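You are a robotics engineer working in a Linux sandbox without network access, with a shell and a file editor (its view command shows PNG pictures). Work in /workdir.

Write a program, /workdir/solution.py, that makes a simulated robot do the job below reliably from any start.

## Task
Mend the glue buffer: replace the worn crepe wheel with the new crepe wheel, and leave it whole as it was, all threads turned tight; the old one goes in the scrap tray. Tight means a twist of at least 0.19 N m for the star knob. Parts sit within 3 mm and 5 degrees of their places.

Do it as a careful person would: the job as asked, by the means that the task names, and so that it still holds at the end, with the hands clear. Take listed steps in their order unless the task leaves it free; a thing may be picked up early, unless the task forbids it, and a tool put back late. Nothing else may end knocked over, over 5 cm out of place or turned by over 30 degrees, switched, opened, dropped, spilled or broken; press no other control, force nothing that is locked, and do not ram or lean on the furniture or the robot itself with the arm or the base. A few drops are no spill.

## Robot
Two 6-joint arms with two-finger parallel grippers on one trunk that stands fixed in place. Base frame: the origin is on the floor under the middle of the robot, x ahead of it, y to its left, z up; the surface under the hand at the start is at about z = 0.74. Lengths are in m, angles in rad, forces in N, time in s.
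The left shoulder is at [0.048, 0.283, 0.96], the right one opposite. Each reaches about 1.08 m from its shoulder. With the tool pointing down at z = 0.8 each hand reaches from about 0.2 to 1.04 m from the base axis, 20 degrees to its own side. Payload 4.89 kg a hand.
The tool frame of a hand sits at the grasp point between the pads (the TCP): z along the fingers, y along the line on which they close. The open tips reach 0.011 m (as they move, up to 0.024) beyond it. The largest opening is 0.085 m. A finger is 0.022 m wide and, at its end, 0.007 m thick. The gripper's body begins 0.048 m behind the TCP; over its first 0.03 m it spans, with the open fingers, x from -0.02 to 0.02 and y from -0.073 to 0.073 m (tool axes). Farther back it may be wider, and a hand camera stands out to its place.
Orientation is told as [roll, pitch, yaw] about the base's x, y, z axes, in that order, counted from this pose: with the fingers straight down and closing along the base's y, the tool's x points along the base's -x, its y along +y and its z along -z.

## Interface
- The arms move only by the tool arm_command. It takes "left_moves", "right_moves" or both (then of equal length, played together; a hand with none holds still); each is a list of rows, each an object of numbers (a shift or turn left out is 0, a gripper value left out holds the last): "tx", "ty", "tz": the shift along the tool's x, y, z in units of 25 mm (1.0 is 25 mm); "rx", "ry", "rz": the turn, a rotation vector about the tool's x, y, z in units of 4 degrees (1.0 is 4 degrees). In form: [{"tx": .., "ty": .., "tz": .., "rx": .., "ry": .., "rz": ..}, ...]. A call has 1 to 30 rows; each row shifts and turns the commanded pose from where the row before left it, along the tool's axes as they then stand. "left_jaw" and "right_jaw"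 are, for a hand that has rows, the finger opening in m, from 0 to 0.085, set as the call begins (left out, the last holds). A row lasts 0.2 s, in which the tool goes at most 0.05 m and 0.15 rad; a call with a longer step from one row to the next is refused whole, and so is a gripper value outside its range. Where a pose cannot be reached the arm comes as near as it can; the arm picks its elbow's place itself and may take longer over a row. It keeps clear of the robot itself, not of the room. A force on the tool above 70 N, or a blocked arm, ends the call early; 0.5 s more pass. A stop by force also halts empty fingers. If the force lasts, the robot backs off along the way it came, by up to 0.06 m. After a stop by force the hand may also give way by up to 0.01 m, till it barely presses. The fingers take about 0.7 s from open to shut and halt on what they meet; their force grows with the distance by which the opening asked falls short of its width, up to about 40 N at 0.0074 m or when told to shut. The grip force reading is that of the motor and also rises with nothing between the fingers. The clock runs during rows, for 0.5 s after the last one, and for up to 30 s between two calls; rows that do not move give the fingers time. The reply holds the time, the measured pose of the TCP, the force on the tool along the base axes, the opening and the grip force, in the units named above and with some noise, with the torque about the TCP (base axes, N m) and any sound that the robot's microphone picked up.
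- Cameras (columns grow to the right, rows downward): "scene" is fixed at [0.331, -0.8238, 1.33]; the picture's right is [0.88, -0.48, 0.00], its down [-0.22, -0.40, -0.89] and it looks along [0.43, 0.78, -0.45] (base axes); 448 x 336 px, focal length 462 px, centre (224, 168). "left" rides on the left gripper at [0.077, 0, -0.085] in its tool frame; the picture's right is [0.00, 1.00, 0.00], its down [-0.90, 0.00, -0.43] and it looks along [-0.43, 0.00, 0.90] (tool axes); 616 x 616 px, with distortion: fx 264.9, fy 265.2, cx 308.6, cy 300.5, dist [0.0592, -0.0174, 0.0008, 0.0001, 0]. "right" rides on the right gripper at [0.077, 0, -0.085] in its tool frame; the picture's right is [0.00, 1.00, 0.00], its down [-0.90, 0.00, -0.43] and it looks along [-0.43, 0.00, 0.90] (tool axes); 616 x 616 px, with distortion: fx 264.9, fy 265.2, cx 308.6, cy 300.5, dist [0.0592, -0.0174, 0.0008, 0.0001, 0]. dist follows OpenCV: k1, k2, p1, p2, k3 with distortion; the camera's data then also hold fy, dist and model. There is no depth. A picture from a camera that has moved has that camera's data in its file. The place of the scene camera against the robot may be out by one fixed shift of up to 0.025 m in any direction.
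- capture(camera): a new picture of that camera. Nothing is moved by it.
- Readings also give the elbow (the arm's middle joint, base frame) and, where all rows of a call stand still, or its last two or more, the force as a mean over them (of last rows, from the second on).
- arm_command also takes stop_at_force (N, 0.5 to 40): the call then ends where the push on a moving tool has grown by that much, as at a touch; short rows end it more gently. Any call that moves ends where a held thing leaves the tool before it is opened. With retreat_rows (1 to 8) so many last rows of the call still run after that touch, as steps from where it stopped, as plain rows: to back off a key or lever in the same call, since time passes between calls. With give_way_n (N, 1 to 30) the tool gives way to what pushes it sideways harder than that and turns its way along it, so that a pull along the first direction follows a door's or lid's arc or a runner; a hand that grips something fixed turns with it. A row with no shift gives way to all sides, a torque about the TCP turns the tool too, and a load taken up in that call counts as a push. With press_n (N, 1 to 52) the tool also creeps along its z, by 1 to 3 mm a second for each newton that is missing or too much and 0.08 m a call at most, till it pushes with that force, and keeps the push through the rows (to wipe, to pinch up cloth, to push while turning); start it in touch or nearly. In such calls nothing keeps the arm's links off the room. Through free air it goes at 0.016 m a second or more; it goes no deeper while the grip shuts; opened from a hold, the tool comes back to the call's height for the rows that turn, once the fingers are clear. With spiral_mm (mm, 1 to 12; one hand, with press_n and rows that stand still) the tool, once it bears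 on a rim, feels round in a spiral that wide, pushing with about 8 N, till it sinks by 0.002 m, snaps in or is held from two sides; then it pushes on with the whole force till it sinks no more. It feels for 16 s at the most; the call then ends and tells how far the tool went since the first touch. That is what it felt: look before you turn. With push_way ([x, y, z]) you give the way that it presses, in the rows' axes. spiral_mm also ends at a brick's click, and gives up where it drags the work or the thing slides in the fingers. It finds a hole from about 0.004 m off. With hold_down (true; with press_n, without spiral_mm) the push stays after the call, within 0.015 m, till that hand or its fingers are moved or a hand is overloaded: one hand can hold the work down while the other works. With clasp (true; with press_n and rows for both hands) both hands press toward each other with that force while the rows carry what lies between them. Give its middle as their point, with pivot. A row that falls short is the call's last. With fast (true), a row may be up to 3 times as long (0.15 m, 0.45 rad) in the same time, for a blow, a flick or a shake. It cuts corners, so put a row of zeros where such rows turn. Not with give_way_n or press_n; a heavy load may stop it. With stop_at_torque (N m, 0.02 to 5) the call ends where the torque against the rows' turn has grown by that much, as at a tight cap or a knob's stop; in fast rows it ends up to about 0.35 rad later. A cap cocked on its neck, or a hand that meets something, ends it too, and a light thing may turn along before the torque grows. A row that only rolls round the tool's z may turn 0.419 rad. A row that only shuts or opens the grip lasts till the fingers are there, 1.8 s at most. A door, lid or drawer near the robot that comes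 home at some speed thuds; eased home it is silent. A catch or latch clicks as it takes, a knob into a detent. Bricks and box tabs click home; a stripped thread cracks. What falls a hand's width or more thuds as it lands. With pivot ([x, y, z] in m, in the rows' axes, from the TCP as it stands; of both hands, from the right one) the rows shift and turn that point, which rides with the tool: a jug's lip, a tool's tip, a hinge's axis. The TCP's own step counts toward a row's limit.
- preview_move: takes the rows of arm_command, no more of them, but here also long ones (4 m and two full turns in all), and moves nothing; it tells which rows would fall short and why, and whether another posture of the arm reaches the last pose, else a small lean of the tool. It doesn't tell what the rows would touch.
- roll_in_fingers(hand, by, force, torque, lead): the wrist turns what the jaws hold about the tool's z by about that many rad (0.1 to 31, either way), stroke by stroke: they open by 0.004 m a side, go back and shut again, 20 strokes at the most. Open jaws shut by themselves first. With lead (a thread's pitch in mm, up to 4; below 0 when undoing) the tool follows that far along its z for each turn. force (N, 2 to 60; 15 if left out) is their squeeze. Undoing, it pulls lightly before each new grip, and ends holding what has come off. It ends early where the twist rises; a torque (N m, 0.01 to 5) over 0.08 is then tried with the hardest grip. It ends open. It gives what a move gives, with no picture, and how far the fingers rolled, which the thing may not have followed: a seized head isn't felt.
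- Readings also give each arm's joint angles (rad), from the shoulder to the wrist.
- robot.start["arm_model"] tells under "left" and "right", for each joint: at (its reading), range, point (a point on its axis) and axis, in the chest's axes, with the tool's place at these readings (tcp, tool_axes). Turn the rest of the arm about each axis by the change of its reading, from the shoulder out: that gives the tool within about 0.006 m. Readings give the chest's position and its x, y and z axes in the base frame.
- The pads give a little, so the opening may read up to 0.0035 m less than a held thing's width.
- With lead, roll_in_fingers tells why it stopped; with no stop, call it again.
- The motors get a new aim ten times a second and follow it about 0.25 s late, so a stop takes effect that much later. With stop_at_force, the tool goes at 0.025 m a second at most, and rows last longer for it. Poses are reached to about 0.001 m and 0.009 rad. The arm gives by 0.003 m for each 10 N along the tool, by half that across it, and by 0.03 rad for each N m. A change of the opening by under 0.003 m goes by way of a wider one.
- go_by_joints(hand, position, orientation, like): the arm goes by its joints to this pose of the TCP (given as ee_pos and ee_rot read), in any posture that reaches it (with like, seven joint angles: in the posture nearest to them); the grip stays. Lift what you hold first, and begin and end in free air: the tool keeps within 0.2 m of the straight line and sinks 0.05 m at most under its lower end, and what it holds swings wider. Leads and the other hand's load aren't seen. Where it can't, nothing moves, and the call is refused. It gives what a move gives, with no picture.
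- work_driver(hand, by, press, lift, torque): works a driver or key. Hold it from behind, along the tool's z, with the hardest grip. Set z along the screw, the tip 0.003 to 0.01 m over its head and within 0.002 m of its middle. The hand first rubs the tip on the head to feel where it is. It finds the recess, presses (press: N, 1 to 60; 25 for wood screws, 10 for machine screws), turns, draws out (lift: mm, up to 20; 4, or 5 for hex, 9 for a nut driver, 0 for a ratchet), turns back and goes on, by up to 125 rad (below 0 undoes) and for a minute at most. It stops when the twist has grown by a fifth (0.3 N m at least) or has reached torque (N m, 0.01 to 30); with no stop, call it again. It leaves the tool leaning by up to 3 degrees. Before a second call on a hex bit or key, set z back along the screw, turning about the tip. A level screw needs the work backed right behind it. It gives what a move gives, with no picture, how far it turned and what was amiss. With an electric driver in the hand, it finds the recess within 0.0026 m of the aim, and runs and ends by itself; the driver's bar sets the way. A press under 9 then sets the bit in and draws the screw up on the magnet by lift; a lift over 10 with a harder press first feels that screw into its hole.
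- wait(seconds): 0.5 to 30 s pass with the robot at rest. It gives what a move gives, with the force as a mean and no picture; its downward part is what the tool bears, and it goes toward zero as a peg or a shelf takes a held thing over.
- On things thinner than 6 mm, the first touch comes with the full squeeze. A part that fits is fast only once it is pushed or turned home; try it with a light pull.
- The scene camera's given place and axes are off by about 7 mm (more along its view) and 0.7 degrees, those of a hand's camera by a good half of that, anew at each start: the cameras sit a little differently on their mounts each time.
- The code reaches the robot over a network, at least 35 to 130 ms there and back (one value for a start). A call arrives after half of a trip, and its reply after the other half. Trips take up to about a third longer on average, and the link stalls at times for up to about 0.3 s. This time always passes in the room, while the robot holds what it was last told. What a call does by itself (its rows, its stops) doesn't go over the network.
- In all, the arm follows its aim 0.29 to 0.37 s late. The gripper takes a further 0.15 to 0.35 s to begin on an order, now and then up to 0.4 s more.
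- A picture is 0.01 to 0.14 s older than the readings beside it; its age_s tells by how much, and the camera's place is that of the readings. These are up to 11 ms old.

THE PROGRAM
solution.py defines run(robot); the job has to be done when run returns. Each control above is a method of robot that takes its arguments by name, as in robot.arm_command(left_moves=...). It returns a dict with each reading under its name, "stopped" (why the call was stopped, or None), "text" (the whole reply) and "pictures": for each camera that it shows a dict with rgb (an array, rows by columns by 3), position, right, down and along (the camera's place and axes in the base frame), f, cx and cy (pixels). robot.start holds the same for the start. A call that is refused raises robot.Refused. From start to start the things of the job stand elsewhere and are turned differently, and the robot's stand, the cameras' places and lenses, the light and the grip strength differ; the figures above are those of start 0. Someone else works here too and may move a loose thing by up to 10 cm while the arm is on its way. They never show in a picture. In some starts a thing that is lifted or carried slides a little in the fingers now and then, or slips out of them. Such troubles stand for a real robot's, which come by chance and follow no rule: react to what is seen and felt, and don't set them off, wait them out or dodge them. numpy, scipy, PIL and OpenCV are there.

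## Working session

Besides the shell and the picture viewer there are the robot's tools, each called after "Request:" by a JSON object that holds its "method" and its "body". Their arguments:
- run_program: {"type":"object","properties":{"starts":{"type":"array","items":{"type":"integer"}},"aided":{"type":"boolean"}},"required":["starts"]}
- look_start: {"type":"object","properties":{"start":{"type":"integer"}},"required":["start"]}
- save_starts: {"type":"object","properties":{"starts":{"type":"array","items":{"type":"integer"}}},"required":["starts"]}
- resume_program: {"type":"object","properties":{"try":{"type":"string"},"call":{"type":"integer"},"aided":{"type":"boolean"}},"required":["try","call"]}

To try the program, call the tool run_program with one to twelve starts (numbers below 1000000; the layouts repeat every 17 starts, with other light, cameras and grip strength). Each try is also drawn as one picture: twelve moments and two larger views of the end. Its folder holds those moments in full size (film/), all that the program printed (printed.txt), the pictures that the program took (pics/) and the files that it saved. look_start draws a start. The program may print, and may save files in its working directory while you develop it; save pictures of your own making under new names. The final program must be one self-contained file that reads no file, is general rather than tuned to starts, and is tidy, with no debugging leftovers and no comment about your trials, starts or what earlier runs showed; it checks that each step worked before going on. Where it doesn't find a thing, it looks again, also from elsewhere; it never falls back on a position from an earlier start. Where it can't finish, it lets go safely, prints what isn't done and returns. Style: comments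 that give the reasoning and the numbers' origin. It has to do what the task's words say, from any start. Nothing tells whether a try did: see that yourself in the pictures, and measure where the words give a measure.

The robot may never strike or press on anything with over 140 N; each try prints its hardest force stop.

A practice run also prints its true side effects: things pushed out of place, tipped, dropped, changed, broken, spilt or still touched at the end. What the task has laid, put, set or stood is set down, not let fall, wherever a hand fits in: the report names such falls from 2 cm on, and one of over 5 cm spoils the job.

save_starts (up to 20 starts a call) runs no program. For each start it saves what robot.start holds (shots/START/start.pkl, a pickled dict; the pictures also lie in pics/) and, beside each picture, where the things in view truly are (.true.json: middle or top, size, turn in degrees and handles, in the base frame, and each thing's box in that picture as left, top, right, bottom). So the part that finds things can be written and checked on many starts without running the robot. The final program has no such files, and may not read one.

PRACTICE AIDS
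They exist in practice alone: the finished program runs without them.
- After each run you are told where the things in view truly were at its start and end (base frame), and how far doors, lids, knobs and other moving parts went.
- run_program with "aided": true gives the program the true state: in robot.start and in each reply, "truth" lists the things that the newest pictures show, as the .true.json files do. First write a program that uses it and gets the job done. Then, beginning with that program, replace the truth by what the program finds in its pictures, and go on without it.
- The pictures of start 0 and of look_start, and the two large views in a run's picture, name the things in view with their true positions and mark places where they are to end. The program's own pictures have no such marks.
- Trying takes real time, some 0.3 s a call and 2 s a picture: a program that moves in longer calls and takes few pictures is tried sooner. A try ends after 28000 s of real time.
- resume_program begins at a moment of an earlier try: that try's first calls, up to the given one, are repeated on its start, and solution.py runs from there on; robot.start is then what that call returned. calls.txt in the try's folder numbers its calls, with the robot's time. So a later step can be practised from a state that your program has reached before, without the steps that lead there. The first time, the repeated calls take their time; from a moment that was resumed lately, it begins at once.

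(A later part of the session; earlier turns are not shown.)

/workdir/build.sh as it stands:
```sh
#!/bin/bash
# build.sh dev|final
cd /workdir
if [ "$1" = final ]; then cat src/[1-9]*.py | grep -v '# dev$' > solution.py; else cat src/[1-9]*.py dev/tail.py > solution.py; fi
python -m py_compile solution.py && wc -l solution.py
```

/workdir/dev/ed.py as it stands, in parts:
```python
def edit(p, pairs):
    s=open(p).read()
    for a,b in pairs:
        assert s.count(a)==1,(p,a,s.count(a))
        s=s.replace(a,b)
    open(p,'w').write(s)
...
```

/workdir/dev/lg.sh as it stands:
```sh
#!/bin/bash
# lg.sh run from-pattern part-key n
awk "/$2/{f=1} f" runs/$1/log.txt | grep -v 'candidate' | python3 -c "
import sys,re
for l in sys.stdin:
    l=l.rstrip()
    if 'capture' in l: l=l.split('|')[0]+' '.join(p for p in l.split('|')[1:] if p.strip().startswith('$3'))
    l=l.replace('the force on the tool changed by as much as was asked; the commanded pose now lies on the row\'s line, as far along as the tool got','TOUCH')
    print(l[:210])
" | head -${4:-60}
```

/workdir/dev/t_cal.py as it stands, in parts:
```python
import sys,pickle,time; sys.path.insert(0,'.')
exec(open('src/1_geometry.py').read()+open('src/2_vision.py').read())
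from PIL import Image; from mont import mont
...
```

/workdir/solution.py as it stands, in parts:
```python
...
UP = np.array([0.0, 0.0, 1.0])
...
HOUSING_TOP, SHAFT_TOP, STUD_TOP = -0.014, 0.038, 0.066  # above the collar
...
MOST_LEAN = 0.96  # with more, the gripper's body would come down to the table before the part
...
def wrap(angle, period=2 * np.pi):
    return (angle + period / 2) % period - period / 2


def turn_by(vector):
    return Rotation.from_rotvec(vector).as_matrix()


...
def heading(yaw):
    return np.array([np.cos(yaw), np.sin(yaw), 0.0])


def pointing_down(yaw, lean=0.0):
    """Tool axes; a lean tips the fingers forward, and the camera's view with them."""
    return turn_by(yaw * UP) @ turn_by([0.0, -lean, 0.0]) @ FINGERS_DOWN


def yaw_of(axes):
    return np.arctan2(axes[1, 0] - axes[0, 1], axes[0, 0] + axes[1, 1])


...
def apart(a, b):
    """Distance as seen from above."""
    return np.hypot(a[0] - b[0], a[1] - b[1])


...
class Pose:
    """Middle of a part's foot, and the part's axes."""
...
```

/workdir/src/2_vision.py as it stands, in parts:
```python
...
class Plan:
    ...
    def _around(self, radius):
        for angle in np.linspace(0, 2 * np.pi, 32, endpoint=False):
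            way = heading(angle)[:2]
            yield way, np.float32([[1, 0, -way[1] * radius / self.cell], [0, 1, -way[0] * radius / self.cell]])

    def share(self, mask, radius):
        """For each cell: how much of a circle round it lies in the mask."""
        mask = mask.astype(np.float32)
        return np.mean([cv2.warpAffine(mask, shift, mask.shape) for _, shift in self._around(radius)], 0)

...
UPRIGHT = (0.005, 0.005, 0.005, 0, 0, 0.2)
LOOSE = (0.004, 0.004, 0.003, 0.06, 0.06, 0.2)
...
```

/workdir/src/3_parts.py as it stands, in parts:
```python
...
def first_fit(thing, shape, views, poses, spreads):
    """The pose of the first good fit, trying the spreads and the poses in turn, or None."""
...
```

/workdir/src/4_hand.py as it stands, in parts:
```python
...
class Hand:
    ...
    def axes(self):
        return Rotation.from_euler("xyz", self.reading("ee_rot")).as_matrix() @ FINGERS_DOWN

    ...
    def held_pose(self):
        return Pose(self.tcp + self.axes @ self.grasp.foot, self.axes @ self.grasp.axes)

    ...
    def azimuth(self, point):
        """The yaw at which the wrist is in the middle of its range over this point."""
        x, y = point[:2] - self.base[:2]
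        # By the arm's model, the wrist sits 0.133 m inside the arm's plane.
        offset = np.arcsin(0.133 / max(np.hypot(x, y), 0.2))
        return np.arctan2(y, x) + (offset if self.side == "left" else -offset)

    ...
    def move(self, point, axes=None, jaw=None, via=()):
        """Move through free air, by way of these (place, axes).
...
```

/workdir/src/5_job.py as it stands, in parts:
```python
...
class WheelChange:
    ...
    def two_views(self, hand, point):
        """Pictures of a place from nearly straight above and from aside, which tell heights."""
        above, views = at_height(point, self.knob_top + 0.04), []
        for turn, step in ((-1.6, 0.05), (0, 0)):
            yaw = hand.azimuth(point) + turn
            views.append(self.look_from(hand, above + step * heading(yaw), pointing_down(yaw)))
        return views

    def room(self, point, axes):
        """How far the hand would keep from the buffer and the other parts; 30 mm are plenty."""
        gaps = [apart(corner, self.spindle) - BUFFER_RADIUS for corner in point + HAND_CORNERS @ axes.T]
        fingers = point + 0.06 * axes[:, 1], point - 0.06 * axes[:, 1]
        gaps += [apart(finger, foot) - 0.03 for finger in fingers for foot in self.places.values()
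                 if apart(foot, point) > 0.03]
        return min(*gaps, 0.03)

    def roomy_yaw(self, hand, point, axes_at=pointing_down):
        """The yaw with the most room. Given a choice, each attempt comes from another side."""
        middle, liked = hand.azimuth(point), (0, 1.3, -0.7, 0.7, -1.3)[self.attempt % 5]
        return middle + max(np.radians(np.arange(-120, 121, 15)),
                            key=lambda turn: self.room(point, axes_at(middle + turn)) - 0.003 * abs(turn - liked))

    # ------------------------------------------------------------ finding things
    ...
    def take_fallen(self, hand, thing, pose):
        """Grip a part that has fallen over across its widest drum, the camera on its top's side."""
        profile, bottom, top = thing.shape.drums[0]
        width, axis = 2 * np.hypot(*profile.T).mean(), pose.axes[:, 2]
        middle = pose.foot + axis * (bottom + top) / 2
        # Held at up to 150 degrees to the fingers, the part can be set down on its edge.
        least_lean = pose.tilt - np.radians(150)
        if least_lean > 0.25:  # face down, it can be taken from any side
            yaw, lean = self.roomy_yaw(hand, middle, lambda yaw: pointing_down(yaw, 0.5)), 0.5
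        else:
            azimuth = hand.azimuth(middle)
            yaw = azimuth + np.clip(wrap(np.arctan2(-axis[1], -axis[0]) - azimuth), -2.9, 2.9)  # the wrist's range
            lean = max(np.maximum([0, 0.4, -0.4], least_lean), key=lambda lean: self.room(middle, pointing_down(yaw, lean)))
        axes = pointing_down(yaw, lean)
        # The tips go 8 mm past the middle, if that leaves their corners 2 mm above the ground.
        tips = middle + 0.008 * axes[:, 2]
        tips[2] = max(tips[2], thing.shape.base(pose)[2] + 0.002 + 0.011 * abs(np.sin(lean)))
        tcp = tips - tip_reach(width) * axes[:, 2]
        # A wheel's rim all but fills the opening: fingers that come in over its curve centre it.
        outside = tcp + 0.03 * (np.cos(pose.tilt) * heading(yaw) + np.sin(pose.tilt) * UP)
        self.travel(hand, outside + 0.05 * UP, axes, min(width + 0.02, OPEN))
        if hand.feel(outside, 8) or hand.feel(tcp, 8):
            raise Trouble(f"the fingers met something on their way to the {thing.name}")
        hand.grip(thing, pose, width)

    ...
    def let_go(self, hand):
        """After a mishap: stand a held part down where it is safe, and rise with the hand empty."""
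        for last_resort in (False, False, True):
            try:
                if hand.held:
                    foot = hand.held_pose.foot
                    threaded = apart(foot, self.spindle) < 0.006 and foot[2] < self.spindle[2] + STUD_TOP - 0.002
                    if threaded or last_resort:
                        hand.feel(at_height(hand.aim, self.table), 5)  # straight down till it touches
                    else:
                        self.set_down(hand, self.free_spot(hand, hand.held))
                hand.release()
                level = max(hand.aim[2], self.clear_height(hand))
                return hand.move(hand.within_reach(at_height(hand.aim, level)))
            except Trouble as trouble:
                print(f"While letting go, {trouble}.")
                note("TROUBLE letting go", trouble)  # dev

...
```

```bash
cd /workdir && dev/lg.sh 033_start4 'LET GO' worn 420 | grep -v '    fit' | cut -c1-190 | head -230
```

```text
LET GO worn wheel out 0.097
TROUBLE (practice) the worn wheel was let go
  #139 t273.4 l n1 {'jaw': 0.085} [0.420 0.421 1.290] e [-0.1  0.2  0. ] [-0.005 -0.002 -0.003] F [-0.19 -0.04  0.05] T -0.010 w 85.200
  #140 t274.7 l n3  [0.420 0.421 1.290] e [-0.1  0.2  0.1] [-0.005 -0.002 -0.003] F [-0.32  0.09 -0.04] T 0.000 w 85.200
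  #141 t275.9 r n1 {'jaw': 0.065} [0.726 -0.005 0.978] e [0.6 0.2 0.8] [0.000 -0.002 0.227] F [-0.02 -0.06 -0.1 ] T 0.020 w 64.600
  #142 t277.2 r n3  [0.726 -0.005 0.978] e [0.6 0.2 0.8] [0.000 -0.002 0.227] F [0.1  0.03 0.05] T 0.000 w 64.600
  #143 t279.0 r n6 {'jaw': 0.085} [0.640 0.060 1.070] e [-0.1  0.5 -0.1] [-0.003 0.000 0.005] F [-0.5   0.15  0.44] T 0.040 w 85.300
  #144 capture  worn [0.486, -0.157, 0.763] y-102.0 t168 
free spot [0.6399 0.06   0.7398] 0.118
  #145 t282.3 r n12 {'jaw': 0.085} [0.788 -0.089 0.957] e [ 0.9 -0.2  0.8] [-0.004 0.003 -1.276] F [ 0.06 -0.08 -0.18] T 0.010 w 85.300
  #146 capture  worn [0.486, -0.157, 0.763] y-102.0 t168 
  #147 t285.8 r n14 {'jaw': 0.085} [0.773 -0.042 0.956] e [-0.3 -1.  -0.1] [-0.002 -0.002 0.325] F [-0.01 -0.17  0.28] T -0.010 w 85.300
  #148 capture  worn [0.486, -0.157, 0.763] y-102.0 t168 
  #149 t291.7 r n14 {'jaw': 0.085} [0.787 -0.089 0.956] e [-0.2 -0.4  0.3] [-0.003 -0.002 -1.272] F [-0.08 -0.05 -0.15] T 0.000 w 85.300
  #150 capture  worn [0.486, -0.157, 0.763] y-102.0 t168 
  #151 t295.2 r n14 {'jaw': 0.085} [0.773 -0.042 0.956] e [-0.1 -0.3  0.2] [-0.004 -0.004 0.323] F [ 0.02  0.06 -0.15] T 0.040 w 85.300
  #152 capture  worn [0.486, -0.157, 0.763] y-102.0 t168 
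  #153 t299.5 r n8 {'jaw': 0.085} [0.640 -0.120 1.130] e [-0.1  0.1  0.1] [-0.005 -0.098 0.005] F [-0.75 -0.57  0.28] T 0.010 w 85.300
  #154 capture  worn [0.486, -0.157, 0.763] y-102.0 t168 
  #155 t304.2 r n13 {'jaw': 0.085} [0.499 -0.207 0.956] e [ 1.  -1.   0.6] [0.000 -0.003 -1.314] F [-0.08 -0.07 -0.25] T -0.040 w 85.300
  #156 capture  worn [0.486, -0.157, 0.763] y-102.0 t168 
  #157 t307.8 r n14 {'jaw': 0.085} [0.486 -0.158 0.957] e [ 0.5 -0.3  0.7] [-0.002 -0.002 0.285] F [-0.06  0.01 -0.24] T 0.020 w 85.300
  #158 capture  worn [0.486, -0.157, 0.763] y-102.0 t168 
    fallen worn wheel [ 0.4822 -0.1578  0.7828] 167.598 0.990
  #159 t319.5 r n5 {'jaw': 0.085} [0.487 -0.158 0.851] e [ 0.9 -0.8  1.3] [0.000 -0.002 0.550] F [ 0.67 -0.04 -0.6 ] T 0.000 w 85.300
  #160 capture  worn [0.486, -0.157, 0.763] y-102.0 t168 
  #161 t321.7 r n5  [0.486 -0.158 0.956] e [-0.1 -0.3  0.8] [0.000 -0.002 0.550] F [-0.44 -0.03  0.54] T 0.030 w 85.300
  #162 t324.4 r n10 {'jaw': 0.085} [0.640 0.060 1.070] e [-0.2  0.4  0.1] [-0.002 0.000 0.000] F [ 0.13 -0.08  0.62] T 0.000 w 85.300
  #163 capture  worn [0.486, -0.157, 0.763] y-102.0 t168 
free spot [0.6399 0.06   0.7398] 0.116
  #164 t327.2 r n10 {'jaw': 0.085} [0.459 -0.174 0.954] e [ 0.7  0.1 -0.6] [-0.002 -0.502 0.550] F [-0.49 -0.81  0.24] T 0.010 w 85.300
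  #165 t332.8 r n13 {'force': 8} [0.459 -0.174 0.833] e [ 0.9 -0.   0.8] [-0.002 -0.502 0.548] F [-0.7  0.4 -1.2] T 0.020 w 85.300
  #166 t334.0 r n3 {'jaw': 0.085} [0.459 -0.174 0.830] e [ 0.9 -0.1  0.5] [-0.002 -0.502 0.548] F [0.01 0.19 0.03] T 0.020 w 85.300
  #167 t337.3 r n13 {'force': 8} [0.459 -0.174 0.779] e [ 0.9 -0.2  0.3] [-0.002 -0.502 0.548] F [-0.1  0.3 -0.8] T 0.020 w 85.300
  #168 t339.6 r n8 {'force': 8} [0.483 -0.159 0.774] e [ 0.1 -0.6  0.9] [-0.002 -0.502 0.548] F [-1.3  0.5  1.3] T -0.040 w 85.300
  #169 t341.0 r n1 {'jaw': 0} [0.483 -0.159 0.774] e [-0.  -0.7  1.2] [-0.002 -0.502 0.548] F [-0.49 -0.38  0.53] T 0.010 w 85.300
  #170 t345.3 r n18  [0.638 0.061 0.832] e [ 0.5 -1.1  1. ] [0.000 0.000 1.824] F [ 0.51  0.27 -1.42] T -0.010 w 85.300
  #171 capture  worn [0.639, 0.061, 0.82] y-28.0 t160 
in hand worn wheel [[-2.8302  1.2114  1.5702] [1.196  0.7591 1.2804] [0.6354 0.0669 0.8382]]
  #172 t348.1 r n9  [0.634 0.068 0.834] e [ 0.5 -0.6 -0. ] [-0.379 0.904 1.635] F [ 0.16 -0.44 -1.13] T -0.010 w 85.300
  #173 t352.3 r n19 {'force': 4} [0.635 0.069 0.789] e [0.8 0.2 9.7] [-0.379 0.903 1.637] F [0.1 1.  0.1] T 0.010 w 85.300 TOUCH
set down worn wheel True [ 0.9039  0.0065 -0.3406] 105.527
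  #174 t353.7 r n1 {'jaw': 0.085} [0.635 0.069 0.789] e [0.8 0.1 0. ] [-0.379 0.903 1.637] F [0.32 0.3  0.02] T 0.000 w 85.300
  #175 t356.2 r n9  [0.634 0.068 0.839] e [ 0.1 -0.4  0.6] [0.002 0.002 1.826] F [-0.14  0.23 -0.12] T 0.020 w 85.300
  #176 t357.9 r n5  [0.634 0.068 0.956] e [-0.2 -0.4  0.9] [0.002 0.002 1.826] F [-0.11 -0.21  0.67] T 0.010 w 85.300
  #177 t363.1 r n23 {'jaw': 0.085} [0.664 0.016 0.955] e [ 0.5 -0.2 -0.7] [0.003 0.002 -1.086] F [ 0.28  0.21 -0.06] T -0.030 w 85.300
  #178 capture  worn [0.638, 0.071, 0.782] y29.0 t90 
  #179 t366.6 r n14 {'jaw': 0.085} [0.641 0.060 0.955] e [-0.1 -0.1 -0.4] [0.002 0.001 0.513] F [-0.04 -0.29  0.37] T 0.020 w 85.300
  #180 capture  worn [0.638, 0.071, 0.782] y29.0 t90 
    fallen worn wheel [0.6281 0.0886 0.7818] 90.421 0.951
  #181 t377.2 r n12 {'jaw': 0.085} [0.638 0.070 0.849] e [ 0.8 -0.9 -0.6] [0.003 0.002 1.838] F [-0.01  0.07  0.01] T -0.020 w 85.300
  #182 capture  worn [0.638, 0.071, 0.782] y29.0 t90 
  #183 t381.5 r n16 {'jaw': 0.085} [0.639 0.060 1.069] e [-0.4 -0.4 -1.2] [-0.002 -0.005 0.000] F [-0.37 -0.22  0.19] T 0.010 w 85.300
  #184 capture  worn [0.638, 0.071, 0.782] y29.0 t90 
free spot [ 0.5379 -0.018   0.7398] 0.090
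  #185 t385.7 r n17 {'jaw': 0.085} [0.635 0.076 0.866] e [ 0.5 -1.1  0.9] [-0.002 -0.002 2.069] F [ 0.24  0.05 -0.2 ] T -0.030 w 85.300
  #186 t388.9 r n13 {'force': 8} [0.634 0.076 0.815] e [ 0.  -0.9 -0.5] [-0.002 -0.002 2.069] F [ 0.1  0.4 -0.2] T -0.020 w 85.300
  #187 t391.2 r n8 {'force': 8} [0.634 0.076 0.785] e [-0.1 -0.9 -0. ] [-0.002 -0.002 2.069] F [-0.8 -0.4  0.1] T -0.010 w 85.300
  #188 t393.1 r n1 {'jaw': 0} [0.634 0.076 0.785] e [ 0.  -0.8  0.3] [-0.002 -0.002 2.069] F [0.   0.07 0.19] T 0.010 w 82.500
  #189 t395.5 r n9  [0.537 -0.012 0.839] e [ 0.1 -0.5 -1.1] [0.002 0.000 1.797] F [-0.24 -0.87 -1.44] T 0.030 w 82.500
  #190 capture  worn [0.538, -0.018, 0.835] y13.0 t90 
in hand worn wheel [[-0.0506  0.0368  0.7178] [2.0356 0.1    0.1179] [0.5335 0.0011 0.8349]]
  #191 t398.0 r n9  [0.537 -0.011 0.824] e [ 0.7 -0.6  1.1] [0.012 0.883 1.801] F [ 0.75 -2.01  2.85] T -0.030 w 0.100 the held thing left the tool; the commanded pose is now the measured on
  #192 t399.9 r n1 {'jaw': 0.085} [0.537 -0.012 0.824] e [ 0.2 -0.5  0.4] [0.010 0.881 1.799] F [-0.21  0.11  0.13] T 0.030 w 85.300
TROUBLE the worn wheel slipped out of the fingers
  #193 t400.7 l n1 {'jaw': 0.085} [0.420 0.421 1.290] e [0.4 0.4 0.1] [-0.005 -0.002 -0.003] F [-0.02  0.18  0.16] T -0.010 w 85.200
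  #194 t402.0 l n3  [0.420 0.421 1.290] e [0.4 0.4 0.1] [-0.005 -0.002 -0.003] F [-0.04  0.    0.02] T 0.040 w 85.200
  #195 t402.8 r n1 {'jaw': 0.085} [0.537 -0.012 0.824] e [ 0.2 -0.5  0.5] [0.010 0.881 1.799] F [-0.04  0.5  -0.09] T -0.040 w 85.300
  #196 t404.7 r n6  [0.536 -0.012 0.956] e [-0.7 -0.7  0.7] [0.010 0.881 1.799] F [-0.76 -0.02  0.8 ] T -0.020 w 85.300
  #197 t409.7 r n22 {'jaw': 0.085} [0.641 0.060 1.070] e [ 0.8 -0.2  0.2] [0.002 -0.003 -0.002] F [ 0.18  0.22 -0.08] T 0.010 w 85.300
  #198 capture  worn [0.553, -0.084, 0.76] y-52.0 t180 
free spot [0.6399 0.06   0.7398] 0.106
  #199 t412.5 r n10 {'jaw': 0.085} [0.561 -0.064 0.956] e [ 0.7 -0.3  0.6] [-0.002 0.000 -1.117] F [ 0.02 -0.15 -0.44] T -0.020 w 85.300
  #200 capture  worn [0.553, -0.084, 0.76] y-52.0 t180 
  #201 t416.0 r n14 {'jaw': 0.085} [0.539 -0.019 0.956] e [ 0.4 -0.2 -0.1] [-0.004 -0.002 0.489] F [-0.02 -0.1  -0.11] T 0.000 w 85.300
  #202 capture  worn [0.553, -0.084, 0.76] y-52.0 t180 
    fallen worn wheel [ 0.5534 -0.0837  0.7805] 179.591 0.934
  #203 t426.6 r n15 {'jaw': 0.085} [0.553 -0.083 0.954] e [-0.1  0.3 -0.6] [0.000 0.002 -1.196] F [ 0.18  0.12 -0.14] T -0.020 w 85.300
  #204 t431.3 r n11 {'force': 8} [0.553 -0.084 0.853] e [ 0.  -0.2 -0.1] [0.000 0.002 -1.196] F [ 0.3  0.  -0.1] T -0.010 w 85.300
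  #205 t432.6 r n3 {'jaw': 0.085} [0.553 -0.084 0.851] e [ 0.  -0.2  0.3] [0.000 0.002 -1.196] F [-0.48 -0.21 -0.33] T 0.010 w 85.300
  #206 capture  worn [0.553, -0.084, 0.76] y-52.0 t180 
  #207 t434.5 r n5  [0.553 -0.083 0.956] e [-0.6  1.   0.9] [0.000 0.002 -1.196] F [-0.42 -0.2   0.37] T 0.010 w 85.300
  #208 t437.4 r n11 {'jaw': 0.085} [0.640 0.060 1.069] e [ 0.   0.2 -0.5] [-0.002 0.002 -0.002] F [-0.13  0.25  0.2 ] T 0.020 w 85.300
  #209 capture  worn [0.553, -0.084, 0.76] y-52.0 t180 
free spot [0.6399 0.06   0.7398] 0.111
  #210 t440.4 r n11 {'jaw': 0.085} [0.528 -0.102 0.955] e [0.2 1.  0.3] [-0.002 -0.499 0.637] F [-0.62 -0.35  0.3 ] T -0.030 w 85.300
  #211 t446.2 r n14 {'force': 8} [0.527 -0.102 0.824] e [-0.9  0.3  0.5] [-0.002 -0.499 0.637] F [-0.1 -0.2  0.1] T -0.020 w 85.300
  #212 t447.5 r n3 {'jaw': 0.085} [0.527 -0.102 0.821] e [-0.9 -0.   0.3] [-0.002 -0.499 0.637] F [-0.17 -0.1  -0.07] T 0.010 w 85.300
  #213 t450.8 r n13 {'force': 8} [0.528 -0.102 0.778] e [0.5 0.4 7.7] [-0.012 -0.503 0.644] F [0.2 0.4 2.1] T -0.010 w 85.300 TOUCH
TROUBLE the fingers met something on their way to the worn wheel
  #214 t451.6 l n1 {'jaw': 0.085} [0.420 0.421 1.290] e [0.3 0.3 0.1] [-0.005 -0.002 -0.003] F [-0.22 -0.12 -0.32] T 0.010 w 85.200
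  #215 t452.9 l n3  [0.420 0.421 1.290] e [0.3 0.3 0.1] [-0.005 -0.002 -0.003] F [-0.12  0.05 -0.01] T -0.060 w 85.200
  #216 t453.8 r n1 {'jaw': 0.085} [0.527 -0.103 0.778] e [-0.4 -0.2  0.4] [-0.002 -0.496 0.639] F [0.3 0.4 1.5] T 0.020 w 85.300
  #217 t455.8 r n7  [0.528 -0.102 0.955] e [0.3 0.4 0.6] [0.002 -0.496 0.637] F [-0.18 -0.23  0.2 ] T -0.010 w 85.300
  #218 t458.7 r n11 {'jaw': 0.085} [0.640 0.060 1.069] e [ 0.5 -0.1 -1.2] [0.002 0.004 0.002] F [0.07 0.25 0.22] T -0.030 w 85.300
  #219 capture  worn [0.553, -0.084, 0.76] y-52.0 t180 
free spot [0.6399 0.06   0.7398] 0.111
  #220 t461.6 r n11 {'jaw': 0.085} [0.570 -0.131 0.956] e [-0.2 -0.   0.1] [0.001 0.002 -1.225] F [-0.29 -0.41 -0.25] T -0.020 w 85.300
  #221 capture  worn [0.553, -0.084, 0.76] y-52.0 t180 
  #222 t465.2 r n14 {'jaw': 0.085} [0.554 -0.084 0.956] e [0.5 0.  0.3] [0.000 0.000 0.372] F [0.39 0.16 0.07] T 0.010 w 85.300
  #223 capture  worn [0.553, -0.084, 0.76] y-52.0 t180 
    fallen worn wheel [ 0.5535 -0.0838  0.7804] 179.608 0.936
  #224 t473.6 r n5 {'jaw': 0.085} [0.553 -0.084 0.850] e [-0.5  0.2 -0.1] [0.000 0.002 0.633] F [ 0.38 -0.03 -0.18] T 0.030 w 85.300
  #225 capture  worn [0.553, -0.084, 0.76] y-52.0 t180 
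  #226 t475.5 r n5  [0.553 -0.085 0.955] e [-0.5 -1.1 -0.1] [0.000 0.002 0.633] F [-0.11  0.06  0.43] T -0.020 w 85.300
  #227 t477.8 r n8 {'jaw': 0.085} [0.641 0.061 1.070] e [ 0.7  0.6 -0.2] [-0.003 0.002 -0.002] F [-0.5   0.33  0.54] T -0.010 w 85.300
  #228 capture  worn [0.553, -0.084, 0.76] y-52.0 t180 
free spot [0.6399 0.06   0.7398] 0.111
  #229 t480.8 r n11 {'jaw': 0.085} [0.527 -0.102 0.955] e [-0.9  0.7  0.3] [-0.002 -0.499 0.633] F [-0.17 -0.3  -0.01] T 0.000 w 85.300
  #230 t486.8 r n14 {'force': 8} [0.528 -0.103 0.823] e [-0.1 -0.1 -0.2] [-0.002 -0.499 0.633] F [-0.5 -0.5  0.4] T -0.030 w 85.300
  #231 t488.0 r n3 {'jaw': 0.085} [0.528 -0.102 0.820] e [-0.2  0.2 -0.6] [-0.002 -0.499 0.633] F [-0.02  0.01 -0.01] T -0.020 w 85.300
  #232 t491.3 r n13 {'force': 8} [0.529 -0.102 0.778] e [0.8 0.1 7.9] [-0.010 -0.503 0.641] F [0.7 0.2 1.5] T 0.020 w 85.300 TOUCH
TROUBLE the fingers met something on their way to the worn wheel
  #233 t492.1 l n1 {'jaw': 0.085} [0.420 0.421 1.290] e [ 0.2  0.2 -0.1] [-0.005 -0.002 -0.003] F [-0.07  0.12  0.17] T -0.010 w 85.200
  #234 t493.4 l n3  [0.420 0.421 1.290] e [0.2 0.2 0. ] [-0.005 -0.002 -0.003] F [ 0.03  0.17 -0.03] T 0.030 w 85.200
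  #235 t494.2 r n1 {'jaw': 0.085} [0.529 -0.103 0.778] e [ 0.8 -0.   0.4] [0.000 -0.496 0.635] F [ 0.05 -0.04  0.89] T -0.010 w 85.300
  #236 t496.3 r n7  [0.529 -0.101 0.955] e [0.7 1.2 0.1] [0.002 -0.496 0.633] F [-0.1  -0.32 -0.03] T 0.000 w 85.300
  #237 t499.3 r n11 {'jaw': 0.085} [0.640 0.061 1.070] e [0.3 1.  0.1] [0.000 0.000 0.004] F [-0.13  0.05  0.1 ] T -0.020 w 85.300
  #238 capture  worn [0.553, -0.084, 0.76] y-52.0 t180 
free spot [0.6399 0.06   0.7398] 0.110
  #239 t502.2 r n11 {'jaw': 0.085} [0.572 -0.130 0.955] e [ 1.8  0.7 -0.4] [0.004 -0.002 -1.225] F [-0.14 -0.87 -0.02] T 0.010 w 85.300
  #240 capture  worn [0.553, -0.084, 0.76] y-52.0 t180 
  #241 t505.8 r n14 {'jaw': 0.085} [0.554 -0.084 0.956] e [ 1.   0.2 -0. ] [-0.003 0.002 0.372] F [-0.01  0.02 -0.22] T -0.020 w 85.300
  #242 capture  worn [0.553, -0.084, 0.76] y-52.0 t180 
    fallen worn wheel [ 0.5539 -0.0837  0.7797] 179.962 0.948
  #243 t514.8 r n5 {'jaw': 0.085} [0.555 -0.083 0.850] e [1.5 0.3 0.5] [-0.003 0.000 0.637] F [ 0.62  0.06 -0.53] T 0.000 w 85.300
  #244 capture  worn [0.553, -0.084, 0.76] y-52.0 t180 
  #245 t516.7 r n5  [0.554 -0.084 0.955] e [-0.  -0.4 -0.2] [-0.003 0.000 0.637] F [-0.26 -0.28  0.67] T -0.020 w 85.300
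  #246 t519.0 r n8 {'jaw': 0.085} [0.640 0.061 1.070] e [ 0.5  0.6 -0.2] [-0.004 0.002 0.002] F [0.19 0.26 0.67] T 0.010 w 85.300
  #247 capture  worn [0.553, -0.084, 0.76] y-52.0 t180 
free spot [0.6399 0.06   0.7398] 0.111
  #248 t522.0 r n11 {'jaw': 0.085} [0.529 -0.103 0.954] e [ 1.2 -0.4 -0.5] [0.004 -0.498 0.630] F [-0.12 -0.37  0.28] T -0.020 w 85.300
  #249 t527.9 r n14 {'force': 8} [0.529 -0.103 0.822] e [ 0.7 -0.1 -0.4] [0.004 -0.498 0.630] F [-0.2 -0.7 -0.1] T 0.010 w 85.300
  #250 t529.2 r n3 {'jaw': 0.085} [0.529 -0.103 0.819] e [ 0.5 -0.2 -0.5] [0.004 -0.498 0.630] F [-0.01  0.21  0.3 ] T 0.010 w 85.300
  #251 t532.5 r n13 {'force': 8} [0.530 -0.102 0.778] e [1.6 0.6 7.9] [-0.003 -0.503 0.635] F [ 0.7  0.2 -0.3] T -0.010 w 85.300 TOUCH
TROUBLE the fingers met something on their way to the worn wheel
  #252 t533.3 l n1 {'jaw': 0.085} [0.420 0.421 1.290] e [0.2 0.2 0. ] [-0.005 -0.002 -0.003] F [ 0.   -0.15 -0.17] T 0.020 w 85.200
  #253 t534.6 l n3  [0.420 0.421 1.290] e [0.2 0.2 0. ] [-0.005 -0.002 -0.003] F [ 0.16  0.08 -0.17] T -0.010 w 85.200
  #254 t535.4 r n1 {'jaw': 0.085} [0.529 -0.102 0.778] e [0.8 0.3 0.3] [-0.003 -0.503 0.635] F [-0.36  0.44 -0.16] T 0.010 w 85.300
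  #255 t537.5 r n7  [0.530 -0.102 0.955] e [2.2 0.3 0.1] [-0.002 -0.497 0.634] F [-0.27 -0.23  0.07] T 0.020 w 85.300
  #256 t540.4 r n11 {'jaw': 0.085} [0.641 0.060 1.070] e [ 0.9 -0.   0.2] [-0.002 0.000 0.005] F [-0.16  0.3   0.53] T -0.010 w 85.300
  #257 capture  worn [0.553, -0.084, 0.76] y-52.0 t180 
free spot [0.6399 0.06   0.7398] 0.111
  #258 t543.3 r n11 {'jaw': 0.085} [0.572 -0.130 0.956] e [1.  1.2 0.6] [0.002 0.003 -1.225] F [ 0.14 -0.41 -0.13] T 0.010 w 85.300
  #259 capture  worn [0.553, -0.084, 0.76] y-52.0 t180 
  #260 t546.9 r n14 {'jaw': 0.085} [0.556 -0.084 0.956] e [ 1.9  0.2 -0.2] [-0.002 0.002 0.372] F [-0.21  0.01 -0.27] T -0.060 w 85.300
  #261 capture  worn [0.553, -0.084, 0.76] y-52.0 t180 
    fallen worn wheel [ 0.5536 -0.0839  0.7801] 178.625 0.929
  #262 t555.1 r n5 {'jaw': 0.085} [0.555 -0.084 0.849] e [ 0.8  0.3 -0.6] [0.000 0.004 0.641] F [ 0.63  0.13 -0.67] T 0.010 w 85.300
  #263 capture  worn [0.553, -0.084, 0.76] y-52.0 t180 
  #264 t557.1 r n5  [0.554 -0.084 0.954] e [-0.   0.1 -0.4] [0.000 0.004 0.641] F [-0.21 -0.36  0.71] T -0.010 w 85.300
  #265 t559.3 r n8 {'jaw': 0.085} [0.640 0.060 1.070] e [-0.1  0.3  0.5] [-0.002 0.005 -0.002] F [-0.11  0.27  0.31] T -0.010 w 85.300
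  #266 capture  worn [0.553, -0.084, 0.76] y-52.0 t180 
free spot [0.6399 0.06   0.7398] 0.111
  #267 t562.3 r n11 {'jaw': 0.085} [0.529 -0.102 0.955] e [0.9 0.9 0.3] [0.002 -0.497 0.637] F [-0.32 -0.25  0.17] T 0.010 w 85.300
  #268 t568.3 r n14 {'force': 8} [0.529 -0.102 0.823] e [ 0.9  1.  -0.3] [0.002 -0.497 0.637] F [0.2 0.2 0.1] T 0.010 w 85.300
  #269 t569.5 r n3 {'jaw': 0.085} [0.529 -0.102 0.820] e [ 0.8  0.9 -0.4] [0.002 -0.497 0.637] F [0.21 0.01 0.09] T 0.010 w 85.300
  #270 t572.8 r n13 {'force': 8} [0.528 -0.103 0.770] e [ 0.4 -0.  -0. ] [0.002 -0.497 0.637] F [-0.4 -0.6  0.3] T -0.020 w 85.300
  #271 t575.1 r n8 {'force': 8} [0.552 -0.085 0.770] e [ 0.3 -0.   0.6] [0.002 -0.497 0.637] F [ 0.1 -0.3 -0.2] T 0.010 w 85.300
  #272 t576.9 r n1 {'jaw': 0} [0.552 -0.085 0.771] e [ 0.2 -0.1  0.9] [0.003 -0.497 0.635] F [-0.13 -0.09  0.24] T 0.010 w 84.100
  #273 t579.6 r n10  [0.643 0.062 0.832] e [-0.   0.6  0.3] [-0.002 0.002 0.515] F [ 0.06  0.29 -1.19] T 0.000 w 84.100
  #274 capture  worn [0.64, 0.061, 0.822] y-59.0 t151 
in hand worn wheel [[-0.0399  0.1007  0.1602] [ 0.2526  0.1022 -0.4309] [0.6481 0.0653 0.8392]]
  #275 t581.6 r n9  [0.647 0.064 0.831] e [-2.7 -1.5  1.1] [-0.008 0.616 0.511] F [-0.4  0.6 -0.6] T 0.000 w 84.100
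  #276 t583.9 r n19 {'force': 4} [0.650 0.066 0.811] e [ 1.9  0.8 36.1] [-0.009 0.611 0.512] F [-0.3 -0.7 -1.3] T 0.000 w 84.100
set down worn wheel False [ 2.5446  1.1176 25.0616] 116.560
TROUBLE the worn wheel met no level ground
  #277 t584.7 l n1 {'jaw': 0.085} [0.420 0.421 1.290] e [ 0.1  0.2 -0.1] [-0.005 -0.002 -0.003] F [-0.18  0.01 -0.15] T -0.030 w 85.200
  #278 t586.0 l n3  [0.420 0.421 1.290] e [ 0.1  0.2 -0.1] [-0.005 -0.002 -0.003] F [ 0.05 -0.03  0.02] T -0.010 w 85.200
  #279 t589.4 r n13  [0.560 0.014 1.088] e [-79.8 -45.8  18.3] [0.169 -0.278 -0.022] F [-0.27 -0.08 -0.9 ] T -0.010 w 84.100
  #280 t591.0 r n5  [0.641 0.059 1.069] e [ 1.2 -0.5 -0.6] [-0.004 -0.007 0.002] F [ 0.27  0.16 -1.33] T -0.020 w 84.100
  #281 capture  worn [0.638, 0.059, 1.059] y-89.0 t152 
free spot [0.6339 0.06   0.7398] 0.090
  #282 t594.4 r n13  [0.637 0.062 0.832] e [-0.6 -0.1 -0.2] [0.002 0.000 0.511] F [-0.03  0.14 -1.4 ] T 0.000 w 84.100
  #283 capture  worn [0.634, 0.06, 0.822] y-60.0 t151 
in hand worn wheel [[-0.1465  0.0194  0.0611] [0.3228 0.0894 0.5666] [0.6416 0.0647 0.8388]]
  #284 t596.3 r n9  [0.641 0.064 0.831] e [-1.9 -1.5  0.3] [0.000 0.634 0.515] F [ 0.4  0.3 -2.4] T -0.010 w 84.100
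  #285 t600.0 r n19 {'force': 4} [0.647 0.067 0.791] e [ 5.1  3.1 15.5] [0.000 0.628 0.515] F [-0.5 -0.4 -1.7] T -0.010 w 84.100
set down worn wheel False [5.0698 2.8696 4.2678] 115.498
TROUBLE letting go the worn wheel met no level ground
  #286 t603.1 r n12  [0.587 0.028 1.076] e [-53.  -31.6   6.6] [0.115 -0.200 -0.011] F [ 0.16 -0.21 -1.25] T -0.010 w 83.600
  #287 t604.6 r n4  [0.640 0.060 1.070] e [-0.1  0.2  0.5] [0.002 0.000 0.002] F [-0.13 -0.3  -0.98] T -0.020 w 83.600
  #288 capture  worn [0.638, 0.06, 1.059] y-86.0 t151 
free spot [0.6359 0.06   0.7398] 0.090
  #289 t608.0 r n13  [0.639 0.062 0.831] e [-0.4  0.1 -0.8] [0.002 0.000 0.511] F [-0.08  0.06 -1.56] T -0.010 w 83.600
  #290 capture  worn [0.637, 0.061, 0.82] y-57.0 t151 
in hand worn wheel [[-1.6028  0.0113  1.0301] [41.481  -0.2048 76.202 ] [0.6451 0.0656 0.8372]]
  #291 t610.0 r n9  [0.642 0.063 0.831] e [-2.9 -1.9 -0.7] [-0.002 0.632 0.515] F [-0.1  0.7 -1.2] T 0.000 w 83.600
  #292 t613.9 r n19 {'force': 4} [0.649 0.067 0.789] e [ 5.5  2.8 12.1] [-0.002 0.625 0.515] F [ 0.5 -0.7 -2.7] T 0.000 w 83.600
set down worn wheel False [5.3885 2.6055 0.2974] 115.587
TROUBLE letting go the worn wheel met no level ground
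  #293 t614.9 r n10 {'force': 5} [0.649 0.067 0.788] e [ 5.7  2.9 48.7] [-0.002 0.625 0.515] F [0.  0.1 0.9] T 0.010 w 83.600 TOUCH
  #294 t616.4 r n1 {'jaw': 0.085} [0.649 0.067 0.788] e [5.7 2.9 0. ] [-0.002 0.625 0.515] F [ 0.01 -0.01 -0.16] T 0.010 w 85.400
  #295 t618.5 r n7  [0.615 0.047 0.951] e [-27.8 -16.7  -4.2] [-0.002 0.625 0.515] F [ 0.06 -0.1   0.79] T 0.000 w 85.400
  #296 t619.5 r n4  [0.617 0.049 0.951] e [-26.  -15.5  -3.8] [0.000 0.635 0.516] F [ 0.2  0.1 -0.7] T 0.030 w 85.400
TROUBLE letting go the right hand does not reach [0.64 0.06 0.95]
  #297 t622.3 r n11 {'jaw': 0.085} [0.640 0.060 1.069] e [ 0.2  0.2 -0.3] [-0.005 0.000 0.000] F [ 0.42 -0.39  0.15] T -0.010 w 85.400
  #298 capture  worn [0.615, 0.043, 0.76] y-51.0 t180 
free spot [0.6279 0.182  0.7398] 0.090
  #299 t625.1 r n10 {'jaw': 0.085} [0.665 0.018 0.956] e [-0.  -0.  -0.3] [-0.005 0.004 -1.086] F [0.37 0.01 0.08] T 0.010 w 85.400
  #300 capture  worn [0.615, 0.043, 0.76] y-51.0 t180 
  #301 t628.7 r n14 {'jaw': 0.085} [0.641 0.063 0.956] e [-0.4  0.3  0.6] [0.000 0.002 0.515] F [-0.01  0.13 -0.12] T 0.010 w 85.400
  #302 capture  worn [0.615, 0.043, 0.76] y-51.0 t180 
    fallen worn wheel [0.6156 0.0428 0.7795] 177.857 0.971
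  #303 t638.0 r n4 {'jaw': 0.085} [0.617 0.043 0.955] e [ 0.1 -0.   0.6] [0.000 0.000 0.770] F [-0.13 -0.13  0.18] T -0.020 w 85.400
  #304 t642.9 r n11 {'force': 8} [0.616 0.043 0.852] e [-0.2  0.2 -0.1] [0.000 0.000 0.770] F [-0.3 -0.5  0. ] T -0.010 w 85.400
  #305 t644.1 r n3 {'jaw': 0.085} [0.616 0.043 0.849] e [-0.2  0.4 -0.1] [0.000 0.000 0.770] F [-0.25 -0.15  0.02] T 0.020 w 85.400
  #306 capture  worn [0.615, 0.043, 0.76] y-51.0 t180 
  #307 t646.2 r n5  [0.617 0.042 0.955] e [ 0.2 -0.8 -0.3] [0.000 0.000 0.770] F [-0.47 -0.06  0.32] T -0.020 w 85.400
  #308 t648.5 r n8 {'jaw': 0.085} [0.639 0.059 1.069] e [-1.3 -1.1 -0.4] [-0.002 -0.002 0.002] F [-0.37  0.03  0.56] T -0.010 w 85.400
  #309 capture  worn [0.615, 0.043, 0.76] y-51.0 t180 
free spot [0.6579 0.176  0.7398] 0.090
  #310 t652.2 r n15 {'jaw': 0.085} [0.607 0.013 0.956] e [0.4 0.3 0.7] [0.002 -0.504 1.293] F [-0.31  0.24 -0.35] T 0.020 w 85.400
  #311 t658.2 r n14 {'force': 8} [0.607 0.013 0.822] e [ 0.4  1.  -0.5] [0.002 -0.502 1.293] F [ 0.4 -0.4  0.9] T -0.010 w 85.400
  #312 t659.5 r n3 {'jaw': 0.085} [0.608 0.013 0.820] e [0.5 0.9 0.3] [0.002 -0.502 1.293] F [-0.44 -0.09  0.11] T -0.010 w 85.400
  #313 t662.7 r n13 {'force': 8} [0.607 0.013 0.769] e [ 0.2  0.6 -0.2] [0.002 -0.502 1.293] F [ 0.3  0.1 -0.8] T -0.030 w 85.400
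  #314 t665.0 r n8 {'force': 8} [0.615 0.042 0.769] e [-0.2  0.2 -0.3] [0.002 -0.502 1.293] F [ 0.6 -0.4 -0.4] T -0.030 w 85.400
  #315 t666.9 r n1 {'jaw': 0} [0.615 0.041 0.769] e [-0.2 -0.1 -0.1] [0.002 -0.502 1.293] F [-0.26 -0.19  0.28] T -0.050 w 82.600
  #316 t670.3 r n14  [0.657 0.179 0.831] e [0.3 0.2 0.2] [-0.002 0.000 1.934] F [ 0.35  0.08 -1.18] T 0.020 w 82.600
  #317 capture  worn [0.658, 0.176, 0.822] y-11.0 t151 
in hand worn wheel [[ 0.2083  0.1191 -0.0383] [-0.4222  0.2078 -0.5414] [0.6547 0.1849 0.8393]]
  #318 t672.5 r n9  [0.654 0.181 0.830] e [-0.3 -3.8  0.5] [-0.005 0.676 1.941] F [-0.4 -0.7 -2.4] T 0.030 w 82.600
  #319 t676.8 r n19 {'force': 4} [0.649 0.191 0.786] e [-5.6  6.9 10.8] [-0.009 0.674 1.939] F [-0.3  0.1 -0.1] T 0.010 w 82.600 TOUCH
set down worn wheel True [-5.9715  6.8057 -0.3764] 112.651
  #320 t678.2 r n1 {'jaw': 0.085} [0.649 0.191 0.786] e [-5.6  6.9  0. ] [-0.009 0.674 1.939] F [-0.05  0.1   0.24] T 0.030 w 85.300
  #321 t680.7 r n9  [0.653 0.178 0.834] e [-1.5 -5.5 -1.5] [-0.009 -0.257 1.944] F [-0.11  0.42  0.26] T 0.010 w 85.300
  #322 t682.4 r n5  [0.663 0.152 0.949] e [  8.8 -31.2  -5.6] [-0.009 -0.257 1.944] F [-0.36 -0.43  0.42] T -0.040 w 85.300
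  #323 t683.8 r n4  [0.654 0.184 0.956] e [-0.4  0.7  1.2] [0.000 -0.026 1.936] F [ 0.09 -0.32  0.21] T -0.020 w 85.300
  #324 t689.1 r n23 {'jaw': 0.085} [0.681 0.142 0.956] e [0.5 0.6 0.4] [0.002 -0.002 -0.963] F [-0.12 -0.05  0.03] T -0.010 w 85.300
  #325 capture  worn [0.67, 0.155, 0.76] y-5.0 t180 Traceback (most recent call last):
  File "<string>", line 7, in <module>
    print(l[:210])
    ~~~~~^^^^^^^^^
BrokenPipeError: [Errno 32] Broken pipe
```

```bash
cd /workdir && ./build.sh final && grep -n 'note(\|note_call\|# dev\|open(\|truth\|pickle' solution.py; awk '{ if (length($0)>110) print FILENAME": "FNR": "length($0) }' solution.py; python -m pyflakes solution.py 2>&1 | head; python - <<'EOF'
import ast,re,collections
src=open('/workdir/solution.py').read()
tree=ast.parse(src)
names=collections.Counter(re.findall(r'[A-Za-z_]\w*',src))
defs=set()
for n in ast.walk(tree):
    if isinstance(n,(ast.FunctionDef,ast.ClassDef)): defs.add(n.name)
    if isinstance(n,ast.Name) and isinstance(n.ctx,ast.Store): defs.add(n.id)
    if isinstance(n,ast.Attribute) and isinstance(n.ctx,ast.Store): defs.add(n.attr)
    if isinstance(n,ast.alias): defs.add(n.asname or n.name)
print('used once:',[d for d in defs if names[d]<2])
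# unused locals
for f in ast.walk(tree):
    if isinstance(f,ast.FunctionDef):
        st={n.id for n in ast.walk(f) if isinstance(n,ast.Name) and isinstance(n.ctx,ast.Store)}|{a.arg for a in f.args.args}
        ld={n.id for n in ast.walk(f) if isinstance(n,ast.Name) and isinstance(n.ctx,ast.Load)}
        if st-ld-{'_','self'}: print(f.name, st-ld)
EOF
grep -n '#' solution.py | grep -i 'trial\|start [0-9]\|run \|earlier\|tried\|showed\|seen in' 
```

```text
1317 solution.py
solution.py: 316: 111
solution.py: 446: 113
solution.py: 554: 112
solution.py: 749: 112
solution.py: 784: 116
solution.py: 874: 114
solution.py: 948: 113
solution.py: 976: 113
solution.py: 1029: 115
solution.py: 1030: 124
solution.py: 1077: 112
solution.py: 1164: 112
solution.py: 1273: 113
python3.13: No module named pyflakes
used once: []
```

```bash
cd /workdir && for n in 316 446 554 749 784 874 948 976 1029 1030 1077 1164 1273; do sed -n "${n}p" solution.py; done
```

```text
            yield way, np.float32([[1, 0, -way[1] * radius / self.cell], [0, 1, -way[0] * radius / self.cell]])
        return cv2.GaussianBlur(mask, (0, 0), size / top.cell) * np.maximum(1 - 2 * top.share(mask, 3 * size), 0)
        poses += [Pose(pose.foot + (bottom + top) * pose.axes[:, 2], pose.axes * [1, -1, -1]) for pose in poses]
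        return turn_by(hinge / (np.linalg.norm(hinge) + 1e-9) * min(lying.tilt, MOST_LEAN)) @ pointing_down(yaw)
HAND_CORNERS = np.array([(0.09, 0, -0.085), (0, 0.08, -0.15), (0, -0.08, -0.15), (0, 0.08, -0.3), (0, -0.08, -0.3)])
                            key=lambda turn: self.room(point, axes_at(middle + turn)) - 0.003 * abs(turn - liked))
        """Pose of a loose part as seen from just above, where the hand stays. None if it is not within reach."""
        pose = first_fit(thing, thing.mounted, self.two_views(self.right, self.spindle), poses, (UPRIGHT, LOOSE))
            yaw = azimuth + np.clip(wrap(np.arctan2(-axis[1], -axis[0]) - azimuth), -2.9, 2.9)  # the wrist's range
            lean = max(np.maximum([0, 0.4, -0.4], least_lean), key=lambda lean: self.room(middle, pointing_down(yaw, lean)))
        hand.move(hand.aim + 0.05 * UP, pointing_down(yaw))  # leaning, the hand could come too near its own arm
                yaw += wrap(self.shaft_yaw - yaw_of(pointing_down(yaw) @ hand.grasp.axes), thing.period) + twist
                    threaded = apart(foot, self.spindle) < 0.006 and foot[2] < self.spindle[2] + STUD_TOP - 0.002
```

```bash
cd /workdir && cat > /tmp/e.py <<'EOF'
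exec(open('dev/ed.py').read())
edit('src/2_vision.py', [
('''            way = heading(angle)[:2]
            yield way, np.float32([[1, 0, -way[1] * radius / self.cell], [0, 1, -way[0] * radius / self.cell]])
''','''            way = heading(angle)[:2]
            rows, columns = way * radius / self.cell
            yield way, np.float32([[1, 0, -columns], [0, 1, -rows]])
'''),
])
edit('src/3_parts.py', [
('''        return cv2.GaussianBlur(mask, (0, 0), size / top.cell) * np.maximum(1 - 2 * top.share(mask, 3 * size), 0)
''','''        lone = np.maximum(1 - 2 * top.share(mask, 3 * size), 0)
        return cv2.GaussianBlur(mask, (0, 0), size / top.cell) * lone
'''),
('''        poses += [Pose(pose.foot + (bottom + top) * pose.axes[:, 2], pose.axes * [1, -1, -1]) for pose in poses]
''','''        poses += [Pose(pose.foot + (bottom + top) * pose.axes[:, 2], pose.axes * [1, -1, -1])
                  for pose in poses]
'''),
])
edit('src/4_hand.py', [
('''        return turn_by(hinge / (np.linalg.norm(hinge) + 1e-9) * min(lying.tilt, MOST_LEAN)) @ pointing_down(yaw)
''','''        hinge /= np.linalg.norm(hinge) + 1e-9
        return turn_by(hinge * min(lying.tilt, MOST_LEAN)) @ pointing_down(yaw)
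'''),
])
edit('src/5_job.py', [
('''HAND_CORNERS = np.array([(0.09, 0, -0.085), (0, 0.08, -0.15), (0, -0.08, -0.15), (0, 0.08, -0.3), (0, -0.08, -0.3)])
''','''HAND_CORNERS = np.array([(0.09, 0, -0.085)] + [(0, y, z) for y in (0.08, -0.08) for z in (-0.15, -0.3)])
'''),
('''        return middle + max(np.radians(np.arange(-120, 121, 15)),
                            key=lambda turn: self.room(point, axes_at(middle + turn)) - 0.003 * abs(turn - liked))
''','''        return max(middle + np.radians(np.arange(-120, 121, 15)),
                   key=lambda yaw: self.room(point, axes_at(yaw)) - 0.003 * abs(yaw - middle - liked))
'''),
('''        """Pose of a loose part as seen from just above, where the hand stays. None if it is not within reach."""
''','''        """Pose of a loose part, seen from just above, where the hand stays; None if none is within reach."""
'''),
('''        pose = first_fit(thing, thing.mounted, self.two_views(self.right, self.spindle), poses, (UPRIGHT, LOOSE))
''','''        views = self.two_views(self.right, self.spindle)
        pose = first_fit(thing, thing.mounted, views, poses, (UPRIGHT, LOOSE))
'''),
('''            azimuth = hand.azimuth(middle)
            yaw = azimuth + np.clip(wrap(np.arctan2(-axis[1], -axis[0]) - azimuth), -2.9, 2.9)  # the wrist's range
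            lean = max(np.maximum([0, 0.4, -0.4], least_lean), key=lambda lean: self.room(middle, pointing_down(yaw, lean)))
''','''            turn = wrap(np.arctan2(-axis[1], -axis[0]) - hand.azimuth(middle))
            yaw = hand.azimuth(middle) + np.clip(turn, -2.9, 2.9)  # the wrist's range
            lean = max(np.maximum([0, 0.4, -0.4], least_lean),
                       key=lambda lean: self.room(middle, pointing_down(yaw, lean)))
'''),
('''        hand.move(hand.aim + 0.05 * UP, pointing_down(yaw))  # leaning, the hand could come too near its own arm
''','''        hand.move(hand.aim + 0.05 * UP, pointing_down(yaw))  # leaning, it could come too near its own arm
'''),
('''                yaw += wrap(self.shaft_yaw - yaw_of(pointing_down(yaw) @ hand.grasp.axes), thing.period) + twist
''','''                bore_yaw = yaw_of(pointing_down(yaw) @ hand.grasp.axes)
                yaw += wrap(self.shaft_yaw - bore_yaw, thing.period) + twist
'''),
('''                    foot = hand.held_pose.foot
                    threaded = apart(foot, self.spindle) < 0.006 and foot[2] < self.spindle[2] + STUD_TOP - 0.002
''','''                    x, y, z = hand.held_pose.foot - self.spindle
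                    threaded = np.hypot(x, y) < 0.006 and z < STUD_TOP - 0.002
'''),
])
EOF
python /tmp/e.py && ./build.sh final && awk '{ if (length($0)>110) print FILENAME": "FNR": "length($0) }' solution.py; rm -rf dev/src_v5; cp -r src dev/src_v5; md5sum solution.py
```

```text
1324 solution.py
aeac980aede1f8eab4355c8c3e6a9b86  solution.py
```

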